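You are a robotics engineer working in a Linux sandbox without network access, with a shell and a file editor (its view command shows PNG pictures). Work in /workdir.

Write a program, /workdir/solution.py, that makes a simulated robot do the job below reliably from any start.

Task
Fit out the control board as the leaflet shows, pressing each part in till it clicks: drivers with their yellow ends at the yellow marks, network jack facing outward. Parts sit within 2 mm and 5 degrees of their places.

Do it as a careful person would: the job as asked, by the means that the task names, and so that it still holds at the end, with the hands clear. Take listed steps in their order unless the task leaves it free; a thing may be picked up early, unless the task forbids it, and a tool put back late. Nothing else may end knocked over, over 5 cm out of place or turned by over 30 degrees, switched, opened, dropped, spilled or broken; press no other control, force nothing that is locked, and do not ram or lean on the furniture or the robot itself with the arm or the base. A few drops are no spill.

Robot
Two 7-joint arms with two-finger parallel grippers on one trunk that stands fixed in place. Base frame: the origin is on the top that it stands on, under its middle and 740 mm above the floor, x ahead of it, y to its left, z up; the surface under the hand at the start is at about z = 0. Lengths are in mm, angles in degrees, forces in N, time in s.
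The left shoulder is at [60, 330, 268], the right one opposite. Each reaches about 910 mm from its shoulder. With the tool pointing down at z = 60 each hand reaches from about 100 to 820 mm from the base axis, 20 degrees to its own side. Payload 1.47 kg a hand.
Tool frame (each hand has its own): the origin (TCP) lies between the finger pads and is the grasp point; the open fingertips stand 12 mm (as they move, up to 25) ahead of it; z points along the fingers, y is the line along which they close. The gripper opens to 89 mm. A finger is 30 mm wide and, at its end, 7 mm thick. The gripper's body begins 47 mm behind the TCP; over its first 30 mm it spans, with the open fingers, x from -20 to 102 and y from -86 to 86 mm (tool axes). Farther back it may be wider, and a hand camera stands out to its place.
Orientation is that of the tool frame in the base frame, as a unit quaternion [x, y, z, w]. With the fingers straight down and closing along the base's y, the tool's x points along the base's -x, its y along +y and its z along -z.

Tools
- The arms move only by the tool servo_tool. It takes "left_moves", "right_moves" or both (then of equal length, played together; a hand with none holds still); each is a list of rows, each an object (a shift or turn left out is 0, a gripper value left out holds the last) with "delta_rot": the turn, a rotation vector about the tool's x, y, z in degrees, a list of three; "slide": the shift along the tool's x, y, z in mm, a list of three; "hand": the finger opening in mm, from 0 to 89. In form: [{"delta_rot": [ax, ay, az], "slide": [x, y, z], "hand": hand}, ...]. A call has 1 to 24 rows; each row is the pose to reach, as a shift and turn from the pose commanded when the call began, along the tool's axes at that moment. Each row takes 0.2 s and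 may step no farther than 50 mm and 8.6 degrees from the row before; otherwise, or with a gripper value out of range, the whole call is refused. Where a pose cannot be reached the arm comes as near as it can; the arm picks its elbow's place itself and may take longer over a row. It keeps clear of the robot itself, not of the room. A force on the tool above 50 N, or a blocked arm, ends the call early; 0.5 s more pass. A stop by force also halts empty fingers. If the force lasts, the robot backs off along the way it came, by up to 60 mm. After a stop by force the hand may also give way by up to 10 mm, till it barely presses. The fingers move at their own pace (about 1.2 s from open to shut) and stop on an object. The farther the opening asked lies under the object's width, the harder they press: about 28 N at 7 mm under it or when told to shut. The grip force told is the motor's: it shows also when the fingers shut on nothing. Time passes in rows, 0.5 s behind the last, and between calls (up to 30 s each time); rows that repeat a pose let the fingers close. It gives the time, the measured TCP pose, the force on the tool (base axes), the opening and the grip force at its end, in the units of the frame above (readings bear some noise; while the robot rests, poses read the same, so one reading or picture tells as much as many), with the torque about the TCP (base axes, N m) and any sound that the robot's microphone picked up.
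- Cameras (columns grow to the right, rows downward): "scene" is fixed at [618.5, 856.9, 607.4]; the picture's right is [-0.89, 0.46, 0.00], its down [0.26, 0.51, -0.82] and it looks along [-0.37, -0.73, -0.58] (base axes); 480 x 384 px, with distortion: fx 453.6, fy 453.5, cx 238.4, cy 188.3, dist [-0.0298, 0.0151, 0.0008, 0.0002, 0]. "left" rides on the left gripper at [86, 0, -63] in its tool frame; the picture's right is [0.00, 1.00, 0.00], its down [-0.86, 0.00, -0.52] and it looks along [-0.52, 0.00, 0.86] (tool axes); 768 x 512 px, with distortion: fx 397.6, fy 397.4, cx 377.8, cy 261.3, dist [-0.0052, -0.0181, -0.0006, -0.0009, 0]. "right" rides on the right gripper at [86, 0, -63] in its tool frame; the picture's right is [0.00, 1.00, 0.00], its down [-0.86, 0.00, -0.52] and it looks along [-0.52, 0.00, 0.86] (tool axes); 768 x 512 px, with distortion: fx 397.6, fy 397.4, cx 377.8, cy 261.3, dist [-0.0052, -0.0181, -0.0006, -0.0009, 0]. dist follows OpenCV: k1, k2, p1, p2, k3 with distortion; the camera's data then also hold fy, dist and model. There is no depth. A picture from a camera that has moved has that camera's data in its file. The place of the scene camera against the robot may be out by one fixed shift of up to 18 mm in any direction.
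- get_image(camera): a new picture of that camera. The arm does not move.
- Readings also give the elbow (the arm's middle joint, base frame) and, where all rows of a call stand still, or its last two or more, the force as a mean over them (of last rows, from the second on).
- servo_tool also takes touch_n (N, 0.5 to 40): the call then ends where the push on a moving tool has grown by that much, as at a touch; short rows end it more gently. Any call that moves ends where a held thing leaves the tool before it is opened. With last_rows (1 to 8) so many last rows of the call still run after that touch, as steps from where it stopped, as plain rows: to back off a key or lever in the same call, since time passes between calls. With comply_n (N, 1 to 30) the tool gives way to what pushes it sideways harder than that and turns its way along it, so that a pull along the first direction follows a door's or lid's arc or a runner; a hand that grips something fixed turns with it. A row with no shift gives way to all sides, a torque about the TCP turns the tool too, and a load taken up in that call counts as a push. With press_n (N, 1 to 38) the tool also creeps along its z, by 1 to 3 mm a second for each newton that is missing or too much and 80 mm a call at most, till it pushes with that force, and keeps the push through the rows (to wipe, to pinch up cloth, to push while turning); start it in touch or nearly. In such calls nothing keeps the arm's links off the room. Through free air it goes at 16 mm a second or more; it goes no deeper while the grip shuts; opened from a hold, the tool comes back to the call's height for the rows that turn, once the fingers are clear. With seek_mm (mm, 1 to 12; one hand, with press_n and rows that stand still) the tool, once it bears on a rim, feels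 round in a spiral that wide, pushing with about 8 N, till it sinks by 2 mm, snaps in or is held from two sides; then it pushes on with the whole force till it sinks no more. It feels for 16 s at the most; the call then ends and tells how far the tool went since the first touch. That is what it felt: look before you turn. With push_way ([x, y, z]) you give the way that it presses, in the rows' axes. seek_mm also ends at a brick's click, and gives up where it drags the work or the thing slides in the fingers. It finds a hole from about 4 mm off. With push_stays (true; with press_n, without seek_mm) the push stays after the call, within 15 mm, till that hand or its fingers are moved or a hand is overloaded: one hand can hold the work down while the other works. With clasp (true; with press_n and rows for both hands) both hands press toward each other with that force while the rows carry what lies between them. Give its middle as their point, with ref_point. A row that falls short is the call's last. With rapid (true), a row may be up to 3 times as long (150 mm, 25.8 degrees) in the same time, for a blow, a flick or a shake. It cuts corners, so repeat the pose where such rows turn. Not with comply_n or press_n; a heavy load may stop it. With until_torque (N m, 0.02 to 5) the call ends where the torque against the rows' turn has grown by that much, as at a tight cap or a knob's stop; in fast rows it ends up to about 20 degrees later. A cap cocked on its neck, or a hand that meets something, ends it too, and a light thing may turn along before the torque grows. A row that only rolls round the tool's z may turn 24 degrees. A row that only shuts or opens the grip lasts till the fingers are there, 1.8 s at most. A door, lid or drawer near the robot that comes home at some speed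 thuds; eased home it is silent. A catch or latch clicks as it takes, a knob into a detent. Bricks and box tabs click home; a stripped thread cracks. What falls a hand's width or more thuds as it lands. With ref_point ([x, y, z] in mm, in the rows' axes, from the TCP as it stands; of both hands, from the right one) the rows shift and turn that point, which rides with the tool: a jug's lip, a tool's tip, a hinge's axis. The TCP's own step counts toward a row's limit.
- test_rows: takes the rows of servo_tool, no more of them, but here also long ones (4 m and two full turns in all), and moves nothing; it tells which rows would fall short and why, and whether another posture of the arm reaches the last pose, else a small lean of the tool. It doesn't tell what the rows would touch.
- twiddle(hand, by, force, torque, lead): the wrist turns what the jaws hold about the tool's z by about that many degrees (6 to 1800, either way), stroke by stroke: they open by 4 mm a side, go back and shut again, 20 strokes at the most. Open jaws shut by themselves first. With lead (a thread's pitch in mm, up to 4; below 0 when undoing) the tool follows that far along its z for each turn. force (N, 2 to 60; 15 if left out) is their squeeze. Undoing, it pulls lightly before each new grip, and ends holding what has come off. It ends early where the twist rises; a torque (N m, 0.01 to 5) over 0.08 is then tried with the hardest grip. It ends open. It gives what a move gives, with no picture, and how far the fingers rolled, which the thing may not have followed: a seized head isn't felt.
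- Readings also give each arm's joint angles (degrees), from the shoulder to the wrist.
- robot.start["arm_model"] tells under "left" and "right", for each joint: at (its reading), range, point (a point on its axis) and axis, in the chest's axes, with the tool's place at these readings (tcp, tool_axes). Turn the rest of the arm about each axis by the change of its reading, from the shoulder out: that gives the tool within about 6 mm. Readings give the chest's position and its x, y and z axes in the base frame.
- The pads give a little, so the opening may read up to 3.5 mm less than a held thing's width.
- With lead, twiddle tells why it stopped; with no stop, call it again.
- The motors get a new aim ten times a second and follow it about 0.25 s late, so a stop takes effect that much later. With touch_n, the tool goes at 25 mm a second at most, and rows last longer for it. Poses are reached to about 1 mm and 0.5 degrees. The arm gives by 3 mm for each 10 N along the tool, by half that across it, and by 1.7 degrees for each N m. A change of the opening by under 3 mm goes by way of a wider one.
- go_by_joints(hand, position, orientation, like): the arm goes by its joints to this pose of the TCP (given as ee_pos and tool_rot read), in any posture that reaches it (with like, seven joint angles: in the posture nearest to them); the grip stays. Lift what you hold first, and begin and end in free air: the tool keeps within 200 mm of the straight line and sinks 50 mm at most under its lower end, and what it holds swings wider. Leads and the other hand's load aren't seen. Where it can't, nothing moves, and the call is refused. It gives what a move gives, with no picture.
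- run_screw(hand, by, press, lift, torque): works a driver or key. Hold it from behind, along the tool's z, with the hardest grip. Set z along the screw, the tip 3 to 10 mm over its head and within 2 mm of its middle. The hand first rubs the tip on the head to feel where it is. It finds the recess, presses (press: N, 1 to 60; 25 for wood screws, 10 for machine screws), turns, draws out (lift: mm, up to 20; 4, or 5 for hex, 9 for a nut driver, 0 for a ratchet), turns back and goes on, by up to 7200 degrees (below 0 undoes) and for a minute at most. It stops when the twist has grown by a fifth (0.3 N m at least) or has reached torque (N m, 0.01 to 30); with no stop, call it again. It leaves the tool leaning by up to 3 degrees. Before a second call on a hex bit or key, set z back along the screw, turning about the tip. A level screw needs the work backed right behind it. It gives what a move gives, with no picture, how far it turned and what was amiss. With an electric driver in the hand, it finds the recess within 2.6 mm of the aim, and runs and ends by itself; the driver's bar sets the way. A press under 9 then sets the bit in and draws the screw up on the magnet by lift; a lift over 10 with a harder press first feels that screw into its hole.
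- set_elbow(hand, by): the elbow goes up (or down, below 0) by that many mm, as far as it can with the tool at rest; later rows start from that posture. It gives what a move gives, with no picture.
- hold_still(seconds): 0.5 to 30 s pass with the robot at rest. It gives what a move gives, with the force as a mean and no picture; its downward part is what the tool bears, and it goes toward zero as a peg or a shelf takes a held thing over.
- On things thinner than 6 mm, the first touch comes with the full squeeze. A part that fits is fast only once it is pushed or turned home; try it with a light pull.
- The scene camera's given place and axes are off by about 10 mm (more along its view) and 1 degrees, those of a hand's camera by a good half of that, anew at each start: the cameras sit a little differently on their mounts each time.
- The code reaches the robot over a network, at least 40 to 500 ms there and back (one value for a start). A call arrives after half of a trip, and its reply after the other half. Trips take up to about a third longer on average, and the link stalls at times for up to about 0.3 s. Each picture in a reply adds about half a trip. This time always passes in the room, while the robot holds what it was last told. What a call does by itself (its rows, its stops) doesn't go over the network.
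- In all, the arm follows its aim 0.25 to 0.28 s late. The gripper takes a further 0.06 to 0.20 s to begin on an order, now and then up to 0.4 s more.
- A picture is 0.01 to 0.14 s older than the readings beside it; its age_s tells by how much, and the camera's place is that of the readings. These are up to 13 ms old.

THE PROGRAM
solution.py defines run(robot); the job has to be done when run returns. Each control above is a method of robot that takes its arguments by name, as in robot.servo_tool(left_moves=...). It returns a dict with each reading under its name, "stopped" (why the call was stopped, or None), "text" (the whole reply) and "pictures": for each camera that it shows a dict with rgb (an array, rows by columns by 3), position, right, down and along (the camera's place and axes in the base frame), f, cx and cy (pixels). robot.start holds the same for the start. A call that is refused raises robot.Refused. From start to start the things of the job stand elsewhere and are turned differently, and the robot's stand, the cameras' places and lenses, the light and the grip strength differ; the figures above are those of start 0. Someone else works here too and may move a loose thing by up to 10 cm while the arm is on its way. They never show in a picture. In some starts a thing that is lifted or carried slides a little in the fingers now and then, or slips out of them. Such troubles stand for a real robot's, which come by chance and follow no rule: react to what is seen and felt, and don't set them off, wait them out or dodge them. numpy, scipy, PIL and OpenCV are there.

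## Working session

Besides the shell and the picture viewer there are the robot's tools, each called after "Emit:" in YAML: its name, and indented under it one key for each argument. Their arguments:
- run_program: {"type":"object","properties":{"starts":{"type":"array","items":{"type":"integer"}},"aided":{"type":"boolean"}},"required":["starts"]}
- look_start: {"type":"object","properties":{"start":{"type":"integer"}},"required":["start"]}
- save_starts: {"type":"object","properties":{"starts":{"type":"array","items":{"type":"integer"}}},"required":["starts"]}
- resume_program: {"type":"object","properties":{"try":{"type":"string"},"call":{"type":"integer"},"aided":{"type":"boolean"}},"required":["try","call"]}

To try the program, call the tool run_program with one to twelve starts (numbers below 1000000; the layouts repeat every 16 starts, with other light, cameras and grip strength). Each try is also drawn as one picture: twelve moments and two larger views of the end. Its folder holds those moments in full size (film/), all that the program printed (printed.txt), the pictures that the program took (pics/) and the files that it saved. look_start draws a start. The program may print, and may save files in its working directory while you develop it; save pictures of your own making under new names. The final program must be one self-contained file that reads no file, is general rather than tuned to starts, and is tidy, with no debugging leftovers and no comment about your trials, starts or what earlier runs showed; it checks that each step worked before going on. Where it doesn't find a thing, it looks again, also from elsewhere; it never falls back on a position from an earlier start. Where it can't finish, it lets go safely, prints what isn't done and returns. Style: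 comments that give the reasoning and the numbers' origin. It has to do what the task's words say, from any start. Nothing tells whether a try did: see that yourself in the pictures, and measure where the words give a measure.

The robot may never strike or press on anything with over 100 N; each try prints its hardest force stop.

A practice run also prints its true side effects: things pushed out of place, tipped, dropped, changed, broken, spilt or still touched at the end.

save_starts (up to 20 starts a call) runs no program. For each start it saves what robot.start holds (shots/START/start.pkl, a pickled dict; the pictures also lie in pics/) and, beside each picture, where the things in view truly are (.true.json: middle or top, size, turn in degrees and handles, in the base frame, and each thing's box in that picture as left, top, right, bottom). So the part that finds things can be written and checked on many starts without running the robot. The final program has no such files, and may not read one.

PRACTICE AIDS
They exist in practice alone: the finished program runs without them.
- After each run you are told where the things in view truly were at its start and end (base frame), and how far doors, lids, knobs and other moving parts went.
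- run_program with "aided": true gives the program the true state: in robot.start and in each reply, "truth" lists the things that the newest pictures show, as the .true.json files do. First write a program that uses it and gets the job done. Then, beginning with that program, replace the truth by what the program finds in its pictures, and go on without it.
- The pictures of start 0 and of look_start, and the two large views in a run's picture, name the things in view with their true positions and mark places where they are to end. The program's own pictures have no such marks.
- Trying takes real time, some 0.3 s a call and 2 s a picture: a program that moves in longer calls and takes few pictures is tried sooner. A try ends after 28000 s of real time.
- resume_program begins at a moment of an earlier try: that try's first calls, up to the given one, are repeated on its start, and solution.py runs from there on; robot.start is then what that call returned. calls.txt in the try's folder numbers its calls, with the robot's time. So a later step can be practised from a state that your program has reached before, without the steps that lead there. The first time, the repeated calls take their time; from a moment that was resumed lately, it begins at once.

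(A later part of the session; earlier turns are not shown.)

```bash
cd /workdir; ls; wc -l src/*.py; cat src/g.py src/models.py
```

```text
__pycache__
an1.py
avg.py
avg2.py
ba.py
ba2.py
base.py
cal.py
cal14.pkl
cal14.py
cal14b.pkl
cal14b.py
cam.py
col.npy
col.py
col2.py
collect.py
colplot.py
crops.py
data.py
dbg.py
ex.py
fitboard.py
fitparts.py
fp2.py
geo.py
lab.pkl
lab.py
lay.py
mont.py
o1.py
o1.txt
o2.txt
old_motion.py
pics
rect.py
runs
shots
show.py
solution.py
src
start0
t1.py
t2.py
ts.py
tv.py
v
   65 src/edges.py
   40 src/ex2.py
  121 src/g.py
   86 src/models.py
  244 src/motion.py
  222 src/scene.py
  231 src/vision.py
 1009 total
import numpy as np, cv2
from functools import cache, cached_property
from itertools import product
from scipy.spatial.transform import Rotation

UP = np.array([0.0, 0.0, 1.0])


def unit(v):
    v = np.asarray(v, float)
    return v / np.linalg.norm(v, axis=-1, keepdims=True)


def turn(vector):
    return Rotation.from_rotvec(vector, degrees=True).as_matrix()


class Pose:
    def __init__(self, p=(0, 0, 0), R=np.eye(3)):
        self.p, self.R = np.array(p, float), np.array(R, float)

    def __mul__(self, other):
        return Pose(self.p + self.R @ other.p, self.R @ other.R)

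    def __call__(self, points):
        return np.asarray(points, float) @ self.R.T + self.p

    def inv(self):
        return Pose(-self.R.T @ self.p, self.R.T)

    def moved(self, change):
        return Pose(self.p + change[:3], turn(change[3:]) @ self.R if len(change) > 3 else self.R)

    def since(self, other):
        return np.r_[self.p - other.p, Rotation.from_matrix(self.R @ other.R.T).as_rotvec(degrees=True)]

    def __repr__(self):
        return '%s %s' % (np.round(self.p, 1), np.round(Rotation.from_matrix(self.R).as_euler('ZYX', degrees=True), 1))


def block(x0, x1, y0, y1, z0, z1, radius=0.0):
    lo, hi = np.array([x0, y0, z0], float), np.array([x1, y1, z1], float)
    return np.r_[(lo + hi) / 2, np.eye(3).ravel(), np.abs(hi - lo) / 2, radius]


def rod(a, b, radius):
    a, b = np.asarray(a, float), np.asarray(b, float)
    return np.r_[(a + b) / 2, np.linalg.svd([b - a])[2].ravel(), np.linalg.norm(b - a) / 2, 0, 0, radius]


def carried(solids, R, p):
    solids = np.asarray(solids, float).reshape(-1, 16)
    Rt = np.swapaxes(R, -1, -2)
    out = np.empty(Rt.shape[:-2] + solids.shape)
    out[..., :3] = solids[:, :3] @ Rt + np.asarray(p)[..., None, :]
    out[..., 3:12] = (solids[:, 3:12].reshape(-1, 3) @ Rt).reshape(out.shape[:-1] + (9,))
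    out[..., 12:] = solids[:, 12:]
    return out


def cast(solids, origin, rays):
    """Depth, solid and face (0..2) that each ray meets first."""
    depth, which, face = np.full(len(rays), np.inf), np.full(len(rays), -1), np.zeros(len(rays), int)
    if not len(rays):
        return depth, which, face
    to, half = solids[:, :3] - origin, solids[:, 12:15] + solids[:, 15:]
    far, size = np.linalg.norm(to, axis=1), np.linalg.norm(half, axis=1)
    cone = np.where(far > size, np.arcsin(np.minimum(size / far, 1)), np.pi)
    middle = unit(rays.sum(0))
    spread = np.arccos(np.clip((rays @ middle).min(), -1, 1))
    for k in np.flatnonzero(np.arccos(np.clip(to @ middle / far, -1, 1)) <= cone + spread):
        i = np.flatnonzero(rays @ to[k] >= far[k] * np.cos(cone[k]))
        axes = solids[k, 3:12].reshape(3, 3)
        pace = 1 / (axes @ rays[i].T + 1e-12)
        mid, reach = (axes @ to[k])[:, None] * pace, half[k, :, None] * np.abs(pace)
        enter = mid - reach
        near = enter.max(0)
        hit = (near < (mid + reach).min(0)) & (near > 0) & (near < depth[i])
        i = i[hit]
        depth[i], which[i], face[i] = near[hit], k, enter[:, hit].argmax(0)
    return depth, which, face


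class View:
    def __init__(self, picture, mount=Pose()):
        self.rgb = picture['rgb']
        self.lens = (picture['f'], picture.get('fy', picture['f']), picture['cx'], picture['cy'], *picture.get('dist', [0] * 5))
        axes = np.array([picture['right'], picture['down'], picture['along']]).T
        self.told = Pose(picture['position'], Rotation.from_matrix(axes).as_matrix())
        self.pose = self.told * mount
        self.last = np.array(self.rgb.shape[1::-1]) - 1

    def project(self, points):
        fx, fy, cx, cy, k1, k2, p1, p2, k3 = self.lens
        local = (np.asarray(points) - self.pose.p) @ self.pose.R
        z = np.maximum(local[..., 2], 1e-3)
        x, y = local[..., 0] / z, local[..., 1] / z
        r = np.minimum(x * x + y * y, 2.0)
        gain = 1 + r * (k1 + r * (k2 + r * k3)) + 2 * (p1 * y + p2 * x)
        return np.stack([(x * gain + p2 * r) * fx + cx, (y * gain + p1 * r) * fy + cy], -1)

    def rays(self, pixels):
        return undistort(self.lens, pixels) @ self.pose.R.T

    def on_level(self, pixels, z):
        rays = self.rays(pixels)
        return self.pose.p + rays * ((z - self.pose.p[2]) / rays[:, 2])[:, None]

    def inside(self, pixels, margin=0):
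        return ((pixels > margin) & (pixels < self.last - margin)).all(-1)


def undistort(lens, pixels):
    fx, fy, cx, cy, *dist = lens
    flat = cv2.undistortPoints(np.asarray(pixels, float).reshape(-1, 1, 2), np.array([[fx, 0, cx], [0, fy, cy], [0, 0, 1]]), np.array(dist, float))
    return unit(np.c_[flat[:, 0], np.ones(len(flat))])


def log(*a):
    if log.on:print('%6.1f'%log.time(),*a)
log.on=True;log.time=lambda:0
from g import *
from scipy.spatial import ConvexHull

MATERIALS = (UNKNOWN, TABLE, PCB, PLATE, BLACK, RACK, SHINY, MIRROR, PAPER, SMOKE, YELLOW, GREEN, NAVY, BLUE, SKY, RED) = range(16)


def box(material, x, y, width, length, z0, z1, sharp=True):
    return material, sharp, block(x - width / 2, x + width / 2, y - length / 2, y + length / 2, z0, z1)


class Shape:
    def __init__(self, boxes, step):
        self.material, self.sharp, self.solids = (np.array(column) for column in zip(*boxes))
        self.step = step
        self.lo, self.hi = self.solids[:, :3] - self.solids[:, 12:15], self.solids[:, :3] + self.solids[:, 12:15]
        self.corners = np.concatenate([np.where(pick, self.hi, self.lo) for pick in product((0, 1), repeat=3)])
        self.bulk = block(*np.c_[self.lo.min(0), self.hi.max(0)].ravel())
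        self.middle, self.radius = self.bulk[:3], np.linalg.norm(self.bulk[12:15])

    def spaced(self, lo, hi, step):
        n = max(1, round((hi - lo) / step))
        return lo + (np.arange(n) + 0.5) * (hi - lo) / n, (hi - lo) / n

    def buried(self, points):
        return ((points[:, None] > self.lo) & (points[:, None] < self.hi)).all(2).any(1)

    @cached_property
    def edges(self):
        """Pieces of edges: their middles and half their run."""
        middles, halves = [], []
        for lo, hi in zip(self.lo[self.sharp], self.hi[self.sharp]):
            for axis in np.flatnonzero(hi - lo > 2):
                places, length = self.spaced(lo[axis], hi[axis], self.step)
                for place, pick in product(places, product((0, 1), repeat=2)):
                    middles.append(np.where(np.insert(pick, axis, 0), hi, lo))
                    middles[-1][axis] = place
                    halves.append(np.eye(3)[axis] * length / 2)
        _, first = np.unique(np.round(np.array(middles) * 2.1), axis=0, return_index=True)
        return np.array(middles)[first], np.array(halves)[first]

    @cached_property
    def skin(self):
        """Patches of the surface: middles, normals as long as the area, materials."""
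        patches = []
        for lo, hi, material in zip(self.lo, self.hi, self.material):
            for axis, side in product(range(3), (-1, 1)):
                (first, a), (second, b) = (self.spaced(lo[k], hi[k], 0.7 * self.step) for k in np.delete(range(3), axis))
                level = (hi if side > 0 else lo)[axis] + 0.02 * side
                patches += [(*np.insert(place, axis, level), *np.eye(3)[axis] * side * a * b, material) for place in product(first, second) if a * b > 0.5]
        patches = np.array(patches)
        patches = patches[~self.buried(patches[:, :3]) & (patches[:, 6] != UNKNOWN)]
        return patches[:, :3], patches[:, 3:6], patches[:, 6].astype(int)


def driver(colour):
    return Shape([box(SHINY, 0, 0, 15.3, 20.4, 8.5, 10), box(YELLOW, 0, -7.85, 13.9, 4.3, 10, 14), box(colour, 0, 2.65, 14, 14.1, 10, 11.5, False)]
                 + [box(colour, x, 2.65, 1.2, 14.1, 10, 21.7) for x in np.linspace(-6.4, 6.4, 5)]
                 + [box(BLACK, x, 0, 2.5, 20.4, 6, 8.5, False) for x in (-6.35, 6.35)]
                 + [box(UNKNOWN, x, 0, 0.7, 18.4, 0, 6, False) for x in (-6.35, 6.35)], 3.5)


def fuse(colour):
    return Shape([box(colour, 0, 0, 4, 18.4, 6.7, 17), box(colour, 0, 0, 4.7, 19, 17, 19)]
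                 + [box(SHINY, 0, y, 0.8, 5.2, 0, 6.7) for y in (-4.65, 4.65)], 2.6)


NETWORK = Shape([box(NAVY, 0, 0, 24, 26, 8.5, 10), box(MIRROR, 0, -2.5, 15.7, 20.9, 10, 23.1, False), box(SHINY, 0, -2.5, 15.7, 20.9, 23.1, 23.4)]
                + [box(BLACK, x, 0, 2.5, 15.3, 6, 8.5, False) for x in (-10, 10)]
                + [box(UNKNOWN, x, 0, 0.7, 13.4, 0, 6, False) for x in (-10, 10)], 3.5)
TERMINAL = Shape([box(GREEN, 0, 0, 15.8, 12.7, 7.8, 21.6), box(GREEN, 0, -0.2, 14.4, 7, 0, 7.8)]
                 + [box(BLACK, x, -6, 4, 0.8, 10.6, 15.4) for x in (-3.8, 3.8)]
                 + [box(SHINY, x, 1, 3.8, 3.8, 21, 21.9) for x in (-3.8, 3.8)], 3)
COVER = Shape([box(SMOKE, 0, 0, 35.6, 27.5, 0, 25.7)], 4.5)
HOLLOW_COVER = Shape([box(SMOKE, 0, 0, 35.6, 27.5, 24.2, 25.7)] + [box(SMOKE, x, 0, 1.5, 27.5, 0, 25.7) for x in (-17.05, 17.05)]
                     + [box(SMOKE, 0, y, 35.6, 1.5, 0, 25.7) for y in (-13, 13)], 4.5)
SHEET = Shape([box(PAPER, 0, 0.5, 420, 1, 0, 297)], 24)
LEANING = Pose([0, -96, 5.4], turn([-29.6, 0, 0]))
EASEL = np.array([block(-211, 211, -97, 97, 0, 5), block(-211, 211, -40, 97, 0, 90), block(-211, 211, 10, 97, 0, 180)])
RACK_SHAPE = Shape([box(RACK, 0, 0, 91.6, 95.6, 0, 12.8)], 12)
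BOARD = Shape([box(PCB, 0, 0, 175.6, 103.7, -1.6, 0), box(PLATE, 0, 0, 204, 116, -15.6, -8.4),
               box(BLACK, -58, -27.9, 30.7, 22.8, 0, 9.1), box(BLACK, -8, -25.9, 25.5, 18, 0, 8.4), box(BLACK, 65, 0, 14.2, 14.2, 0, 0.45)]
              + [box(GREEN, u, -34, 19.8, 11.9, 0, 8.9) for u in (34, 64)]
              + [box(SHINY, u, v, 8, 8, 0, 10.5, False) for u in (62, 74) for v in (20, 33)]
              + [box(SHINY, u * 83, v * 47, 6, 6, 0, 2.5, False) for u in (-1, 1) for v in (-1, 1)]
              + [box(SHINY, u * 95, v * 48, 7, 7, -8.4, -6, False) for u in (-1, 1) for v in (-1, 1)]
              + [part for u in (-57, -27, 3, 33) for part in (box(BLACK, u, 23.9, 17.9, 24, 0, 8.3), box(YELLOW, u, 9.6, 18.1, 4.1, 0, 0.1), box(SHINY, u, 46.15, 12.5, 4.8, 0, 6.6))], 6)
```

```bash
cd /workdir; cat src/edges.py src/vision.py
```

```text
from models import *

NOTHING = np.zeros((0, 16))


def visible_edges(view, shape, pose, others):
    middles, halves = shape.edges
    points = pose(middles)
    pixels = view.project(points)
    along = view.project(pose(middles + halves)) - pixels
    length = np.linalg.norm(along, axis=1)
    which = np.flatnonzero(view.inside(pixels, 6) & (length > 0.7))
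    if not len(which):
        return which
    solids = np.vstack([carried(shape.solids, pose.R, pose.p), others])
    material = np.r_[shape.material, np.full(len(others) + 1, -1)]
    sight, aside = points[which] - view.pose.p, 0.8 * along[which, ::-1] * [1, -1] / length[which, None]
    rays = np.vstack([unit(sight), view.rays(pixels[which] + aside), view.rays(pixels[which] - aside)])
    depth, solid, face = (a.reshape(3, -1) for a in cast(solids, view.pose.p, rays))
    depth = np.minimum(depth - np.linalg.norm(sight, axis=1), 100)
    differ = (material[solid[1]] != material[solid[2]]) | (face[1] != face[2]) | (np.abs(depth[1] - depth[2]) > 2.5)
    return which[differ & (depth[0] > -0.3) & (depth.min(0) > -6)]


def nearest_edges(view, points, ends, reach):
    pixels = view.project(points)
    along = view.project(ends) - pixels
    across = unit(along[:, ::-1] * [1, -1])
    steps = np.arange(-reach - 1, reach + 1.01, 0.5)
    grid = pixels[:, None, None] + steps[:, None, None] * across[:, None, None] + np.linspace(-0.7, 0.7, 5)[:, None] * along[:, None, None]
    profile = cv2.remap(view.tones, grid.reshape(len(points), -1, 2).astype(np.float32), None, cv2.INTER_CUBIC, borderMode=cv2.BORDER_REPLICATE)
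    profile = profile.reshape(len(points), len(steps), 5, 3).mean(2)
    slope = np.linalg.norm(profile[:, 2:] - profile[:, :-2], axis=2)
    before, peak, after = slope[:, :-2], slope[:, 1:-1], slope[:, 2:]
    offset = steps[2:-2] + 0.25 * (before - after) / np.minimum(before - 2 * peak + after, -1e-6)
    merit = np.sqrt(peak) * np.exp(-0.5 * (steps[2:-2] / (0.6 * reach)) ** 2) * ((peak >= before) & (peak >= after) & (peak > 2.5))
    best = np.arange(len(points)), merit.argmax(1)
    found = merit[best] > 0
    shift = np.stack([((view.project(points + 0.01 * e) - pixels) * across).sum(1) / 0.01 for e in np.eye(3)], 1)
    return shift, np.where(found, offset[best], 0), np.where(found, peak[best], 0)


def fit_edges(shape, pose, looks, slack, reaches=(4, 3, 2, 1.5)):
    prior = np.diag(1 / np.square(slack)) if np.ndim(slack) == 1 else slack
    start, (middles, halves) = pose, shape.edges
    for reach in reaches:
        rows = []
        for view, others in looks:
            seen = visible_edges(view, shape, pose, others)
            if len(seen):
                points = pose(middles[seen])
                shift, offset, strength = nearest_edges(view, points, pose(middles[seen] + halves[seen]), reach)
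                rows.append(np.c_[shift, np.radians(np.cross(points - pose.p, shift)), offset, strength])
        if not rows:
            return start, 0.0, np.zeros((6, 6))
        rows = np.vstack(rows)
        J, offset, strength, step = rows[:, :6], rows[:, 6], rows[:, 7], np.zeros(6)
        for scale in np.geomspace(reach, reach / 4, 6):
            weight = np.minimum(strength / 20, 1) / (1 + ((offset - J @ step) / scale) ** 2) ** 2 / (scale + 0.3) ** 2
            information = J.T @ (J * weight[:, None])
            step = np.linalg.solve(information + prior, J.T @ (weight * offset) - prior @ pose.since(start))
        pose = pose.moved(step)
    return pose, np.mean((np.abs(offset - J @ step) < 0.7) & (strength > 4)), information


from edges import *

GREY = np.array([0.07, -0.03])
#          purest tint,  least share of it, with glare,  spread, brightness from, to
PALETTE = {UNKNOWN: ((0.07, -0.04), 0.0, 1.0, 0.025, -3.0, 1.5),
           TABLE: ((-0.008, 0.004), 0.78, 0.0, 0.010, -2.2, 0.6),
           PCB: ((-0.28, -0.23), 0.3, 0.85, 0.025, -2.0, 0.9),
           PLATE: ((0.102, -0.103), 0.3, 0.8, 0.022, -1.5, 0.9),
           BLACK: ((0.00, -0.10), 0.0, 1.0, 0.045, -3.0, -0.9),
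           RACK: ((0.055, -0.022), 0.0, 1.0, 0.013, -2.0, -0.2),
           SHINY: ((0.07, -0.05), 0.0, 1.0, 0.035, -0.9, 1.5),
           MIRROR: ((-0.02, 0.11), 0.0, 1.0, 0.035, -1.5, -0.3),
           PAPER: ((0.03, -0.13), 0.0, 1.0, 0.035, -1.4, 0.9),
           SMOKE: ((0.022, -0.012), 0.25, 0.7, 0.011, -0.9, 0.5),
           YELLOW: ((0.21, -0.27), 0.4, 0.4, 0.045, -0.7, 0.9),
           GREEN: ((-0.32, -0.32), 0.4, 0.3, 0.028, -1.8, 0.6),
           NAVY: ((-0.05, 0.27), 0.2, 0.5, 0.020, -1.5, 0.1),
           BLUE: ((-0.12, 0.33), 0.35, 0.4, 0.035, -1.3, 0.1),
           SKY: ((-0.18, 0.20), 0.35, 0.4, 0.040, -1.0, 0.7),
           RED: ((0.65, -0.03), 0.25, 0.4, 0.035, -1.4, 0.7)}
TINTS, LIGHTS = np.linspace(-0.5, 0.75, 301), np.linspace(-3, 1.5, 46)


@cache
def fitness():
    tints = np.stack(np.meshgrid(TINTS, TINTS, indexing='ij'), -1).reshape(-1, 2) - GREY
    by_tint, by_light = [], []
    for material in MATERIALS:
        purest, least, glare, spread, darkest, brightest = PALETTE[material]
        way = purest - GREY
        share = tints @ way / (way @ way)
        near = lambda lowest: 1 / (1 + (np.linalg.norm(tints - np.clip(share, lowest, 1)[:, None] * way, axis=1) / spread) ** 4)
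        by_tint.append(np.maximum(near(least), glare * near(0)))
        by_light.append(0.25 + 0.75 / (1 + ((LIGHTS - np.clip(LIGHTS, darkest, brightest)) / 0.25) ** 2))
    return np.float32(by_tint), np.float32(by_light)


def rung(values, ladder):
    return np.clip((values - ladder[0]) / (ladder[1] - ladder[0]) + 0.5, 0, len(ladder) - 1).astype(np.int32)


def table_colour(rgb):
    pixels = rgb[::4, ::4].reshape(-1, 3) + 1.0
    red, green, blue = pixels.T
    bluish = (blue > 1.17 * red) & (blue < 1.7 * red) & (green > 1.05 * red) & (blue > 0.98 * green) & (blue < 250) & (green > 50)
    if bluish.mean() < 0.08:
        return None
    pixels = pixels[bluish]
    return np.median(pixels / pixels[:, 1:2], axis=0) * np.median(pixels[:, 1])


@cache
def ray_grid(lens, width, height):
    return np.float32(undistort(lens, np.stack(np.meshgrid(np.arange(0.5, width, 2), np.arange(0.5, height, 2)), -1)))


class Photo(View):
    def __init__(self, picture, mount, table, robot):
        super().__init__(picture, mount)
        self.table, self.robot = np.float32(table), robot

    @property
    def tones(self):
        return self.rgb.astype(np.float32)

    @cached_property
    def colours(self):
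        colour = cv2.GaussianBlur(self.tones, (0, 0), 0.7) / self.table + 0.03
        red, green, blue = cv2.split(colour)
        total = red + green + blue
        tint = rung((red - green) / total, TINTS) * len(TINTS) + rung((blue - green) / total, TINTS)
        return tint, rung(np.log(np.maximum(np.maximum(red, green), blue)), LIGHTS).astype(np.uint8)

    def fits(self, material, where=np.s_[:, :]):
        (by_tint, by_light), (tint, light) = fitness(), self.colours
        return by_tint[material, tint[where]] * by_light[material, light[where]]

    @cached_property
    def grain(self):
        tones = cv2.GaussianBlur(np.sqrt(self.tones), (0, 0), 0.7)
        gx, gy = (cv2.Sobel(tones, -1, *order, scale=1 / 8) for order in ((1, 0), (0, 1)))
        xx, yy, xy = (cv2.transform(a * b, np.ones((1, 3))) for a, b in ((gx, gx), (gy, gy), (gx, gy)))
        return cv2.GaussianBlur(np.dstack([yy - xx, -2 * xy]) / (xx + yy + 0.02)[..., None], (0, 0), 0.8).astype(np.float16)


class Look:
    """A photo with what would show in it were the thing sought not there."""

    def __init__(self, photo, solids, materials):
        self.photo, self.solids = photo, np.vstack([solids, photo.robot])
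        height, width = photo.rgb.shape[:2]
        rays = ray_grid(photo.lens, width, height) @ np.float32(photo.pose.R.T)
        depth, which, _ = cast(self.solids, photo.pose.p, rays)
        whole = lambda a: a.reshape(height // 2, width // 2).repeat(2, 0).repeat(2, 1)
        self.which = whole(which.astype(np.int16))
        self.material = whole(np.r_[materials, [UNKNOWN] * (len(photo.robot) + 1)].astype(np.uint8)[which])
        self.depth, self.fit = whole(np.float32(depth)), photo.fits(self.material)


@cache
def sight_lines(shape):
    k = np.arange(200) + 0.5
    z, angle = 1 - k / 100, k * np.pi * (1 + 5 ** 0.5)
    directions = np.c_[np.sqrt(1 - z * z) * np.cos(angle), np.sqrt(1 - z * z) * np.sin(angle), z]
    points, open_to = np.vstack([shape.skin[0], shape.edges[0]]), []
    for eye in shape.middle + directions * 10 * shape.radius:
        far = np.linalg.norm(points - eye, axis=1)
        open_to.append(cast(shape.solids[shape.material != UNKNOWN], eye, unit(points - eye))[0] > far - 0.3)
    return directions, np.array(open_to)


def rate(shape, looks, R, p, budget=80000):
    """(score, area seen) of each pose; p is the place of the shape's middle"""
    directions, open_to = sight_lines(shape)
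    (patches, normals, material), (middles, halves) = shape.skin, shape.edges
    share = min(1.0, max(budget / len(R), 150) / open_to.shape[1])
    chosen = np.flatnonzero(np.arange(open_to.shape[1]) * 0.618034 % 1 < share)
    points = np.float32(np.vstack([patches, middles]) - shape.middle)
    score, seen = np.zeros(len(R)), np.zeros(len(R))
    for look in looks:
        photo = look.photo
        eye = np.einsum('nij,ni->nj', R, photo.pose.p - p)
        n, k = np.nonzero(open_to[(eye @ directions.T).argmax(1)][:, chosen])
        world = (points[chosen] @ np.float32(R).transpose(0, 2, 1))[n, k] + p[n]
        k, pixels = chosen[k], photo.project(world)
        x, y = np.clip(pixels + 0.5, 0, photo.last).astype(int).T
        sight = eye[n] - points[k]
        far = np.sqrt(np.einsum('ij,ij->i', sight, sight))
        shows = photo.inside(pixels) & (look.depth[y, x] > far - 2)
        i = np.flatnonzero(shows & (k < len(patches)))
        area = np.maximum(np.einsum('ij,ij->i', sight[i], normals[k[i]]), 0) / far[i]
        score += np.bincount(n[i], area * (photo.fits(material[k[i]], (y[i], x[i])) - look.fit[y[i], x[i]]), len(R))
        seen += np.bincount(n[i], area, len(R))
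        i = np.flatnonzero(shows & (k >= len(patches)))
        run = np.einsum('nij,nj->ni', R[n[i]], halves[k[i] - len(patches)])
        dx, dy = (photo.project(world[i] + run) - pixels[i]).T
        grain, length = photo.grain[y[i], x[i]], np.hypot(dx, dy) + 1e-6
        along = (grain[:, 0] * (dx * dx - dy * dy) + grain[:, 1] * 2 * dx * dy) / length ** 2
        score += np.bincount(n[i], shape.step / 3 * 2 * length * far[i] / photo.lens[0] * (along - 0.3), len(R))
    return score / share, seen / share


def search(shape, looks, R, p, spread, axes=np.eye(3)):
    """Best pose near the given ones."""
    chance, spread = np.random.default_rng(0), np.array(spread, float)
    score = rate(shape, looks, R, p)[0]
    for keep in (300, 120, 60, 30, 16, 8, 4):
        best = np.argsort(-score)[:keep]
        R, p, tries = R[best], p[best], max(6, 150 // len(best))
        change = (chance.normal(size=(len(best), tries, 2, 3)) * spread.reshape(2, 3)) @ axes.T
        change[:, 0] = 0
        R = (turn(change[:, :, 1].reshape(-1, 3)).reshape(len(best), tries, 3, 3) @ R[:, None]).reshape(-1, 3, 3)
        p = (p[:, None] + change[:, :, 0]).reshape(-1, 3)
        score = rate(shape, looks, R, p)[0]
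        best = score.reshape(-1, tries).argmax(1) + tries * np.arange(len(best))
        R, p, score, spread = R[best], p[best], score[best], spread * 0.75
    k = score.argmax()
    return Pose(p[k], R[k]) * Pose(-shape.middle)


@cache
def rests(shape):
    """The ways in which it can lie on a flat surface: (rotation, height of its middle)."""
    volume = shape.solids[:, 12:15].prod(1)
    centre = volume @ shape.solids[:, :3] / volume.sum()
    planes = np.unique(ConvexHull(shape.corners).equations.round(4), axis=0)
    ways = []
    for normal, offset in zip(planes[:, :3], planes[:, 3]):
        foot = centre - (centre @ normal + offset) * normal
        if (planes[:, :3] @ foot + planes[:, 3]).max() < 0.02:
            ways.append((Rotation.align_vectors([-UP], [normal])[0].as_matrix(), -(shape.middle @ normal + offset)))
    return ways


class Match:
    def __init__(self, shape, looks, pose, slack, reaches=(3, 2, 1.5)):
        self.pose, self.support, self.information = fit_edges(shape, pose, [(look.photo, look.solids) for look in looks], slack, reaches)
        self.score, self.area = (a[0] for a in rate(shape, looks, self.pose.R[None], self.pose(shape.middle)[None]))

        self.sure = self.support > 0.72 and self.score > 0.7 * self.area > 0

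    def __repr__(self):
        return '%s score %.0f area %.0f support %.2f' % (self.pose, self.score, self.area, self.support)


FLAT, LEVEL, FREE = (3, 3, 0.15, 0.05, 0.05, 8), (3, 3, 3, 1.5, 1.5, 8), (3, 3, 3, 8, 8, 8)
QUARTER_TURNS = Rotation.create_group('O').as_matrix()


def laid(shape, R):
    """The nearest way of lying, and the height of the middle in it."""
    lying, height = max(rests(shape), key=lambda way: way[0][2] @ R[2])
    return Rotation.align_vectors([UP], [R @ lying[2]])[0].as_matrix() @ R, height


def locate(shape, looks, spot):
    chance = np.random.default_rng(1)
    R = np.array([yaw @ lying for lying, _ in rests(shape) for yaw in turn(np.arange(0, 360, 6)[:, None] * UP)])
    pose = search(shape, looks, R, spot + chance.normal(size=(len(R), 3)), (2.5, 2.5, 2.5, 0, 0, 9))
    middle = pose(shape.middle)
    R, heights = map(np.array, zip(*(laid(shape, R) for R in pose.R @ QUARTER_TURNS)))
    on_table = middle[2] < laid(shape, pose.R)[1] + 4
    p = np.tile(middle, (len(R), 1))
    if on_table:
        p[:, 2] = heights
    pose = search(shape, looks, R, p, (1.5, 1.5, 0 if on_table else 1.5, 0, 0, 4))
    lying = Match(shape, looks, pose, FLAT if on_table else LEVEL)
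    if lying.sure:
        return lying
    R = Rotation.random(1200, chance).as_matrix()
    pose = search(shape, looks, R, middle + chance.normal(size=(len(R), 3)), (2, 2, 2, 10, 10, 10))
    pose = search(shape, looks, pose.R @ QUARTER_TURNS, np.tile(pose(shape.middle), (24, 1)), (1, 1, 1, 4, 4, 4))
    leaning = Match(shape, looks, pose, FREE)
    tipped = np.linalg.norm(leaning.pose.since(lying.pose)[3:]) > 5 or abs(leaning.pose(shape.middle)[2] - lying.pose(shape.middle)[2]) > 2
    return leaning if tipped and leaning.score > 1.08 * lying.score and leaning.support > lying.support + 0.1 else lying


def unevenness(shape, looks, pose):
    """Area in mm2 whose brightness is out of line with the rest of its face."""
    total, solids = 0.0, carried(shape.solids, pose.R, pose.p)
    for look in looks:
        photo, corners = look.photo, look.photo.project(pose(shape.corners))
        lo, hi = np.clip([corners.min(0), corners.max(0)], 0, photo.last).astype(int)
        x, y = np.mgrid[lo[0]:hi[0] + 1, lo[1]:hi[1] + 1].reshape(2, -1)
        depth, which, face = cast(solids, photo.pose.p, photo.rays(np.c_[x, y]))
        label = np.where(depth < look.depth[y, x] + 2, shape.material[which] * 3 + face, -1)
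        light = LIGHTS[photo.colours[1][y, x]]
        for region in (label == k for k in np.unique(label[(label >= 0) & (which >= 0)])):
            region &= which >= 0
            total += np.minimum(np.abs(light[region] - np.median(light[region])) / 0.4, 1) @ (depth[region] / photo.lens[0]) ** 2
    return total
```

```bash
cd /workdir; cat src/motion.py
```

```text
from g import *
from scipy.sparse.csgraph import dijkstra
def facing(heading, pitch=0.0):
    return turn([0, 0, heading]) @ turn([0, -pitch, 0]) @ np.diag([-1.0, 1.0, -1.0])

def clearance(movers, others, enough=30.0):
    """movers (n,k,16), others (m,16) or (n,m,16)"""
    if len(movers) > 150 and others.ndim == 2:
        return np.concatenate([clearance(movers[k:k + 150], others, enough) for k in range(0, len(movers), 150)])
    others = np.broadcast_to(others, (len(movers),) + others.shape[-2:])
    size = np.linalg.norm(movers[..., 12:15], axis=-1) + movers[..., 15]
    apart = movers[:, :, None, :3] - others[:, None, :, :3]
    local = np.einsum('nmij,nkmj->nkmi', others[..., 3:12].reshape(others.shape[:2] + (3, 3)), apart)
    rough = np.linalg.norm(np.maximum(np.abs(local) - others[:, None, :, 12:15], 0), axis=-1) - others[:, None, :, 15] - size[:, :, None]
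    n, k, m = np.nonzero(rough < enough)
    a, b, d = movers[n, k], others[n, m], apart[n, k, m]
    A, B = a[:, 3:12].reshape(-1, 3, 3), b[:, 3:12].reshape(-1, 3, 3)
    toward = np.einsum('pi,pij->pj', local[n, k, m] - np.clip(local[n, k, m], -b[:, 12:15], b[:, 12:15]), B)
    back = np.einsum('pij,pj->pi', A, d)
    back = np.einsum('pi,pij->pj', back - np.clip(back, -a[:, 12:15], a[:, 12:15]), A)
    axes = np.concatenate([A, B, np.cross(A[:, :, None], B[:, None]).reshape(-1, 9, 3), toward[:, None], back[:, None]], 1)
    length = np.linalg.norm(axes, axis=-1)
    room = np.abs(axes @ d[:, :, None]) - np.abs(axes @ A.transpose(0, 2, 1)) @ a[:, 12:15, None] - np.abs(axes @ B.transpose(0, 2, 1)) @ b[:, 12:15, None]
    gap = np.where(length > 1e-4, room[..., 0] / np.maximum(length, 1e-4), -np.inf).max(1) - a[:, 15] - b[:, 15]
    least = np.full(len(movers), enough)
    np.minimum.at(least, n, gap)
    return least

def tip(opening):
    return np.sqrt(55 ** 2 - (opening / 2 - 8) ** 2) - 29.8

def finger_boxes(opening):
    w, t = opening / 2, tip(opening)
    return [(-15.5, 15.5, *sorted((s * w, s * (w + thick))), t - back, t - front) for s in (-1, 1)
            for front, back, thick in ((0, 5, 8), (5, 14, 10.5), (14, 38, 13))]

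def hand_solids(opening):
    w, t = opening / 2, tip(opening)
    links = [rod((0, s * (w + 12), t - 40), (0, s * (w + 32), t - 68), 14) for s in (-1, 1)]
    return np.array([block(*b) for b in finger_boxes(opening)] + links + [
        block(-22, 22, -38, 38, -165, -62, 16), block(-55, -33, -20, 20, -125, -80, 3),
        block(72, 108, -19, 19, -105, -62, 3), rod((35, 0, -122), (85, 0, -92), 10)])

class Chain:
    def __init__(self, model, chest):
        self.at = np.radians(model['at'])
        self.limits = np.radians(model['range']).T + np.radians([[5], [-5]])
        self.points, self.axes = np.array(model['point']) + chest, unit(model['axis'])
        self.tool = Pose(np.array(model['tcp']) + chest, Rotation.from_matrix(np.array(model['tool_axes']).T).as_matrix())
        self.K = np.array([np.cross(np.eye(3), a) for a in self.axes])
        P, A = self.points, self.axes
        foot = P[0] * [1, 1, 0]
        self.column = np.array([rod(foot, P[0], 52), block(foot[0] - 45, foot[0] + 45, foot[1] - 45, foot[1] + 45, -20, -8, 22)])
        self.links = [(1, rod(P[1] - 70 * A[1], P[1] + 70 * A[1], 60)), (2, rod(P[1], P[2], 58)),
                      (3, rod(P[3] - 50 * A[3], P[3] + 50 * A[3], 58)), (3, rod(P[3], P[4], 70)),
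                      (5, rod(P[5] - 45 * A[5], P[5] + 45 * A[5], 50)), (5, rod(P[6] - 30 * self.tool.R[:, 2], P[6] - 105 * self.tool.R[:, 2], 48))]

    def frames(self, q):
        R, p, out = np.tile(np.eye(3), (len(q), 1, 1)), np.zeros((len(q), 3)), []
        for d, K, point in zip((q - self.at).T, self.K, self.points):
            step = np.eye(3) + np.sin(d)[:, None, None] * K + (1 - np.cos(d))[:, None, None] * (K @ K)
            on_axis = R @ point + p
            R = R @ step
            p = on_axis - R @ point
            out.append((R, p))
        return out + [(R @ self.tool.R, R @ self.tool.p + p)]

    def poses(self, q):
        return [Pose(p, R) for R, p in zip(*self.frames(np.atleast_2d(q))[-1])]

    def solve(self, poses, seed=None):
        goal_p, goal_R = np.array([g.p for g in poses]), np.array([g.R for g in poses])
        if seed is None:
            wrist = goal_p - 215 * goal_R[:, :, 2] - self.points[0]
            q = np.tile([0, 0, 0, 1.7, 0, 1.4, 0], (len(poses), 1))
            q[:, 0] = np.arctan2(wrist[:, 1], wrist[:, 0]) * self.axes[0, 2]
        else:
            q = np.array(np.broadcast_to(seed, (len(poses), 7)))
        todo = np.arange(len(q))
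        for _ in range(30):
            frames = self.frames(q[todo])
            R, p = frames[-1]
            miss = np.c_[(goal_p[todo] - p) / 300, Rotation.from_matrix(goal_R[todo] @ R.transpose(0, 2, 1)).as_rotvec()]
            axes = np.stack([F @ a for (F, _), a in zip(frames, self.axes)], 1)
            points = np.stack([F @ a + t for (F, t), a in zip(frames, self.points)], 1)
            J = np.concatenate([np.cross(axes, p[:, None] - points) / 300, axes], 2)
            J[:, 2] = 0
            step = np.linalg.solve(J @ J.transpose(0, 2, 1) + 1e-3 * np.eye(7), J @ miss[:, :, None])[..., 0]
            new = q[todo] + step / np.maximum(1, np.abs(step[:, :6]).max(1, keepdims=True) / 0.5)
            new[:, :6] = np.clip(new[:, :6], *self.limits[:, :6])
            q[todo] = new
            todo = todo[np.abs(miss).max(1) > 1e-3]
            if not len(todo):
                break
        if seed is None:
            q[:, 6] = (q[:, 6] + np.pi) % (2 * np.pi) - np.pi
        q[todo] = np.nan
        q[(np.abs(q[:, 6]) > self.limits[1, 6]) | (q[:, 3] < np.radians(32)) | (np.abs(q[:, 4]) > np.radians(110))] = np.nan
        return q

    def solids(self, q, hand):
        frames = self.frames(np.atleast_2d(q))
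        return np.concatenate([carried(s, *frames[k]) for k, s in self.links] + [carried(hand, *frames[-1])], 1)


class Trouble(Exception):
    pass


class Arm:
    def __init__(self, robot, side, scene):
        self.robot, self.side, self.scene = robot, side, scene
        self.chain = Chain(robot.start['arm_model'][side], np.array(robot.start['chest position']))
        self.read(robot.start)
        self.aim, self.mount = self.pose, Pose()
        self.camera = self.pose.inv() * View(robot.start['pictures'][side]).told
        self.other = self.parking = self.load = self.grasp = None

    def read(self, reply):
        get = lambda name: np.array(reply[f'{self.side}_{name}'], float)
        self.pose = Pose(get('ee_pos'), Rotation.from_quat(get('tool_rot')).as_matrix())
        self.q, self.force, self.opening = np.radians(get('joint angles')), get('ft_force'), float(get('grip_width'))
        self.reply = reply

    def hand(self):
        solids = hand_solids(self.opening)
        if self.load is None:
            return solids
        held = self.grasp.inv()
        return np.vstack([solids, carried(self.load.shape.bulk, held.R, held.p)])

    def body(self, q=None, hand=None):
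        return np.vstack([self.chain.column, self.chain.solids(self.q if q is None else q, self.hand() if hand is None else hand)[0]])

    def surroundings(self, without=()):
        """What is in the way once the other arm is parked."""
        return np.vstack([self.scene.obstacles(without), self.other.body(self.other.parking, hand_solids(60))])

    def room_for(self, q, obstacles, hand=None):
        q = np.atleast_2d(q)
        gaps, ok = np.full(len(q), -np.inf), np.isfinite(q[:, 0])
        if ok.any():
            solids = self.chain.solids(q[ok], self.hand() if hand is None else hand)
            own = np.concatenate([solids[:, :2], np.tile(self.chain.column, (len(solids), 1, 1))], 1)
            gaps[ok] = np.minimum(clearance(solids, obstacles), clearance(solids[:, 4:], own))
        return gaps

    def send(self, poses, opening=None, **options):
        for first in range(0, len(poses), 24):
            batch, rows = poses[first:first + 24], []
            for pose in batch:
                step = self.aim.inv() * pose
                rows.append({'slide': step.p.tolist(), 'delta_rot': step.since(Pose())[3:].tolist()})
                if opening is not None:
                    rows[-1]['hand'] = float(np.clip(opening, 0, 89))
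            self.read(self.robot.servo_tool(**{f'{self.side}_moves': rows}, **options))
            self.aim = self.pose if self.reply['stopped'] else batch[-1]
            if self.reply['stopped']:
                return False
        return True

    def slide(self, goal, step=30.0, **options):
        """Straight to the goal; False if something stopped the hand."""
        change = goal.since(self.aim)
        n = int(max(1, np.ceil(np.linalg.norm(change[:3]) / step), np.ceil(np.linalg.norm(change[3:]) / 8)))
        return self.send([self.aim.moved(change * k / n) for k in range(1, n + 1)], **options)

    def check(self, goal):
        if self.reply['stopped'] or np.linalg.norm(self.pose.p - goal.p) > 5:
            self.aim = self.pose
            raise Trouble(f"the {self.side} hand did not arrive: {self.reply['stopped'] or 'out of reach'}")

    def line(self, goal, **options):
        self.slide(goal, **options)
        self.check(goal)

    def settle(self, goal, within=0.3, **options):
        self.line(goal, **options)
        for _ in range(5):
            miss = self.pose.since(goal)
            if np.linalg.norm(miss[:3]) < within and np.linalg.norm(miss[3:]) < 0.4:
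                break
            self.aim = self.aim.moved(0.65 * miss)
            self.send([goal, goal])
            self.check(goal)

    def grip(self, opening):
        self.send([self.aim] * 2, opening)

    def between(self, a, b):
        poses = self.chain.poses(np.linspace(a, b, 9))
        steps = np.array([v.since(u) for u, v in zip(poses, poses[1:])])
        n = 8 * max(np.linalg.norm(steps[:, :3], axis=1).max() / 12, np.linalg.norm(steps[:, 3:], axis=1).max() / 5)
        return np.linspace(a, b, int(n) + 2)

    def route(self, goal):
        obstacles = np.vstack([self.scene.obstacles(), self.other.body()])
        need = np.clip(self.room_for([self.q, goal], obstacles).min() - 1.0, 0.0, 8.0)
        free = lambda a, b: self.room_for(self.between(a, b), obstacles).min() > need
        if free(self.q, goal):
            return [goal]
        nodes = [self.q, goal]
        for q in (self.q, goal):
            pose = self.chain.poses(q)[0]
            inward = unit((self.chain.points[0] - pose.p) * [1, 1, 0])
            shifts = [inward * back + UP * up for up, back in ((40, 0), (120, 0), (240, 0), (120, 100), (240, 150))]
            nodes += list(self.chain.solve([pose.moved(shift) for shift in shifts + [-70 * pose.R[:, 2], -150 * pose.R[:, 2]]], q))
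        for base, roll in product((self.q[0], goal[0], (self.q[0] + goal[0]) / 2), (self.q[6], goal[6])):
            for shoulder, elbow in ((-30, 115), (-10, 80), (-45, 95)):
                nodes.append(np.r_[base, np.radians([shoulder, 0, elbow, 0, 180 - elbow - shoulder]), roll])
        nodes = np.array(nodes)
        nodes = nodes[(self.room_for(nodes, obstacles) > need) | (np.arange(len(nodes)) < 2)]
        cost = np.linalg.norm((nodes[:, None] - nodes) * [1, 1, 1, 1, 0.5, 0.5, 0.3], axis=2) + 0.2
        checked = set()
        while True:
            total, before = dijkstra(cost, indices=0, return_predecessors=True)
            if np.isinf(total[1]):
                raise Trouble(f'the {self.side} arm finds no clear way')
            way = [1]
            while way[0]:
                way.insert(0, before[way[0]])
            for leg in zip(way, way[1:]):
                if leg not in checked and not free(*nodes[list(leg)]):
                    cost[leg] = cost[leg[::-1]] = np.inf
                    break
                checked.add(leg)
            else:
                return list(nodes[way[1:]])

    def travel(self, goal):
        for corner in self.route(goal):
            pose = self.chain.poses(corner)[0]
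            try:
                self.read(self.robot.go_by_joints(hand=self.side, position=pose.p.tolist(), like=np.degrees(corner).tolist(),
                                                  orientation=Rotation.from_matrix(pose.R).as_quat().tolist()))
                self.aim = pose
            except self.robot.Refused as refusal:
                log('refused', refusal, pose)
                self.send(self.chain.poses(self.between(self.q, corner)[1:]))
            self.check(pose)

    def park(self):
        if np.abs(self.q - self.parking).max() > 0.15:
            self.travel(self.parking)
```

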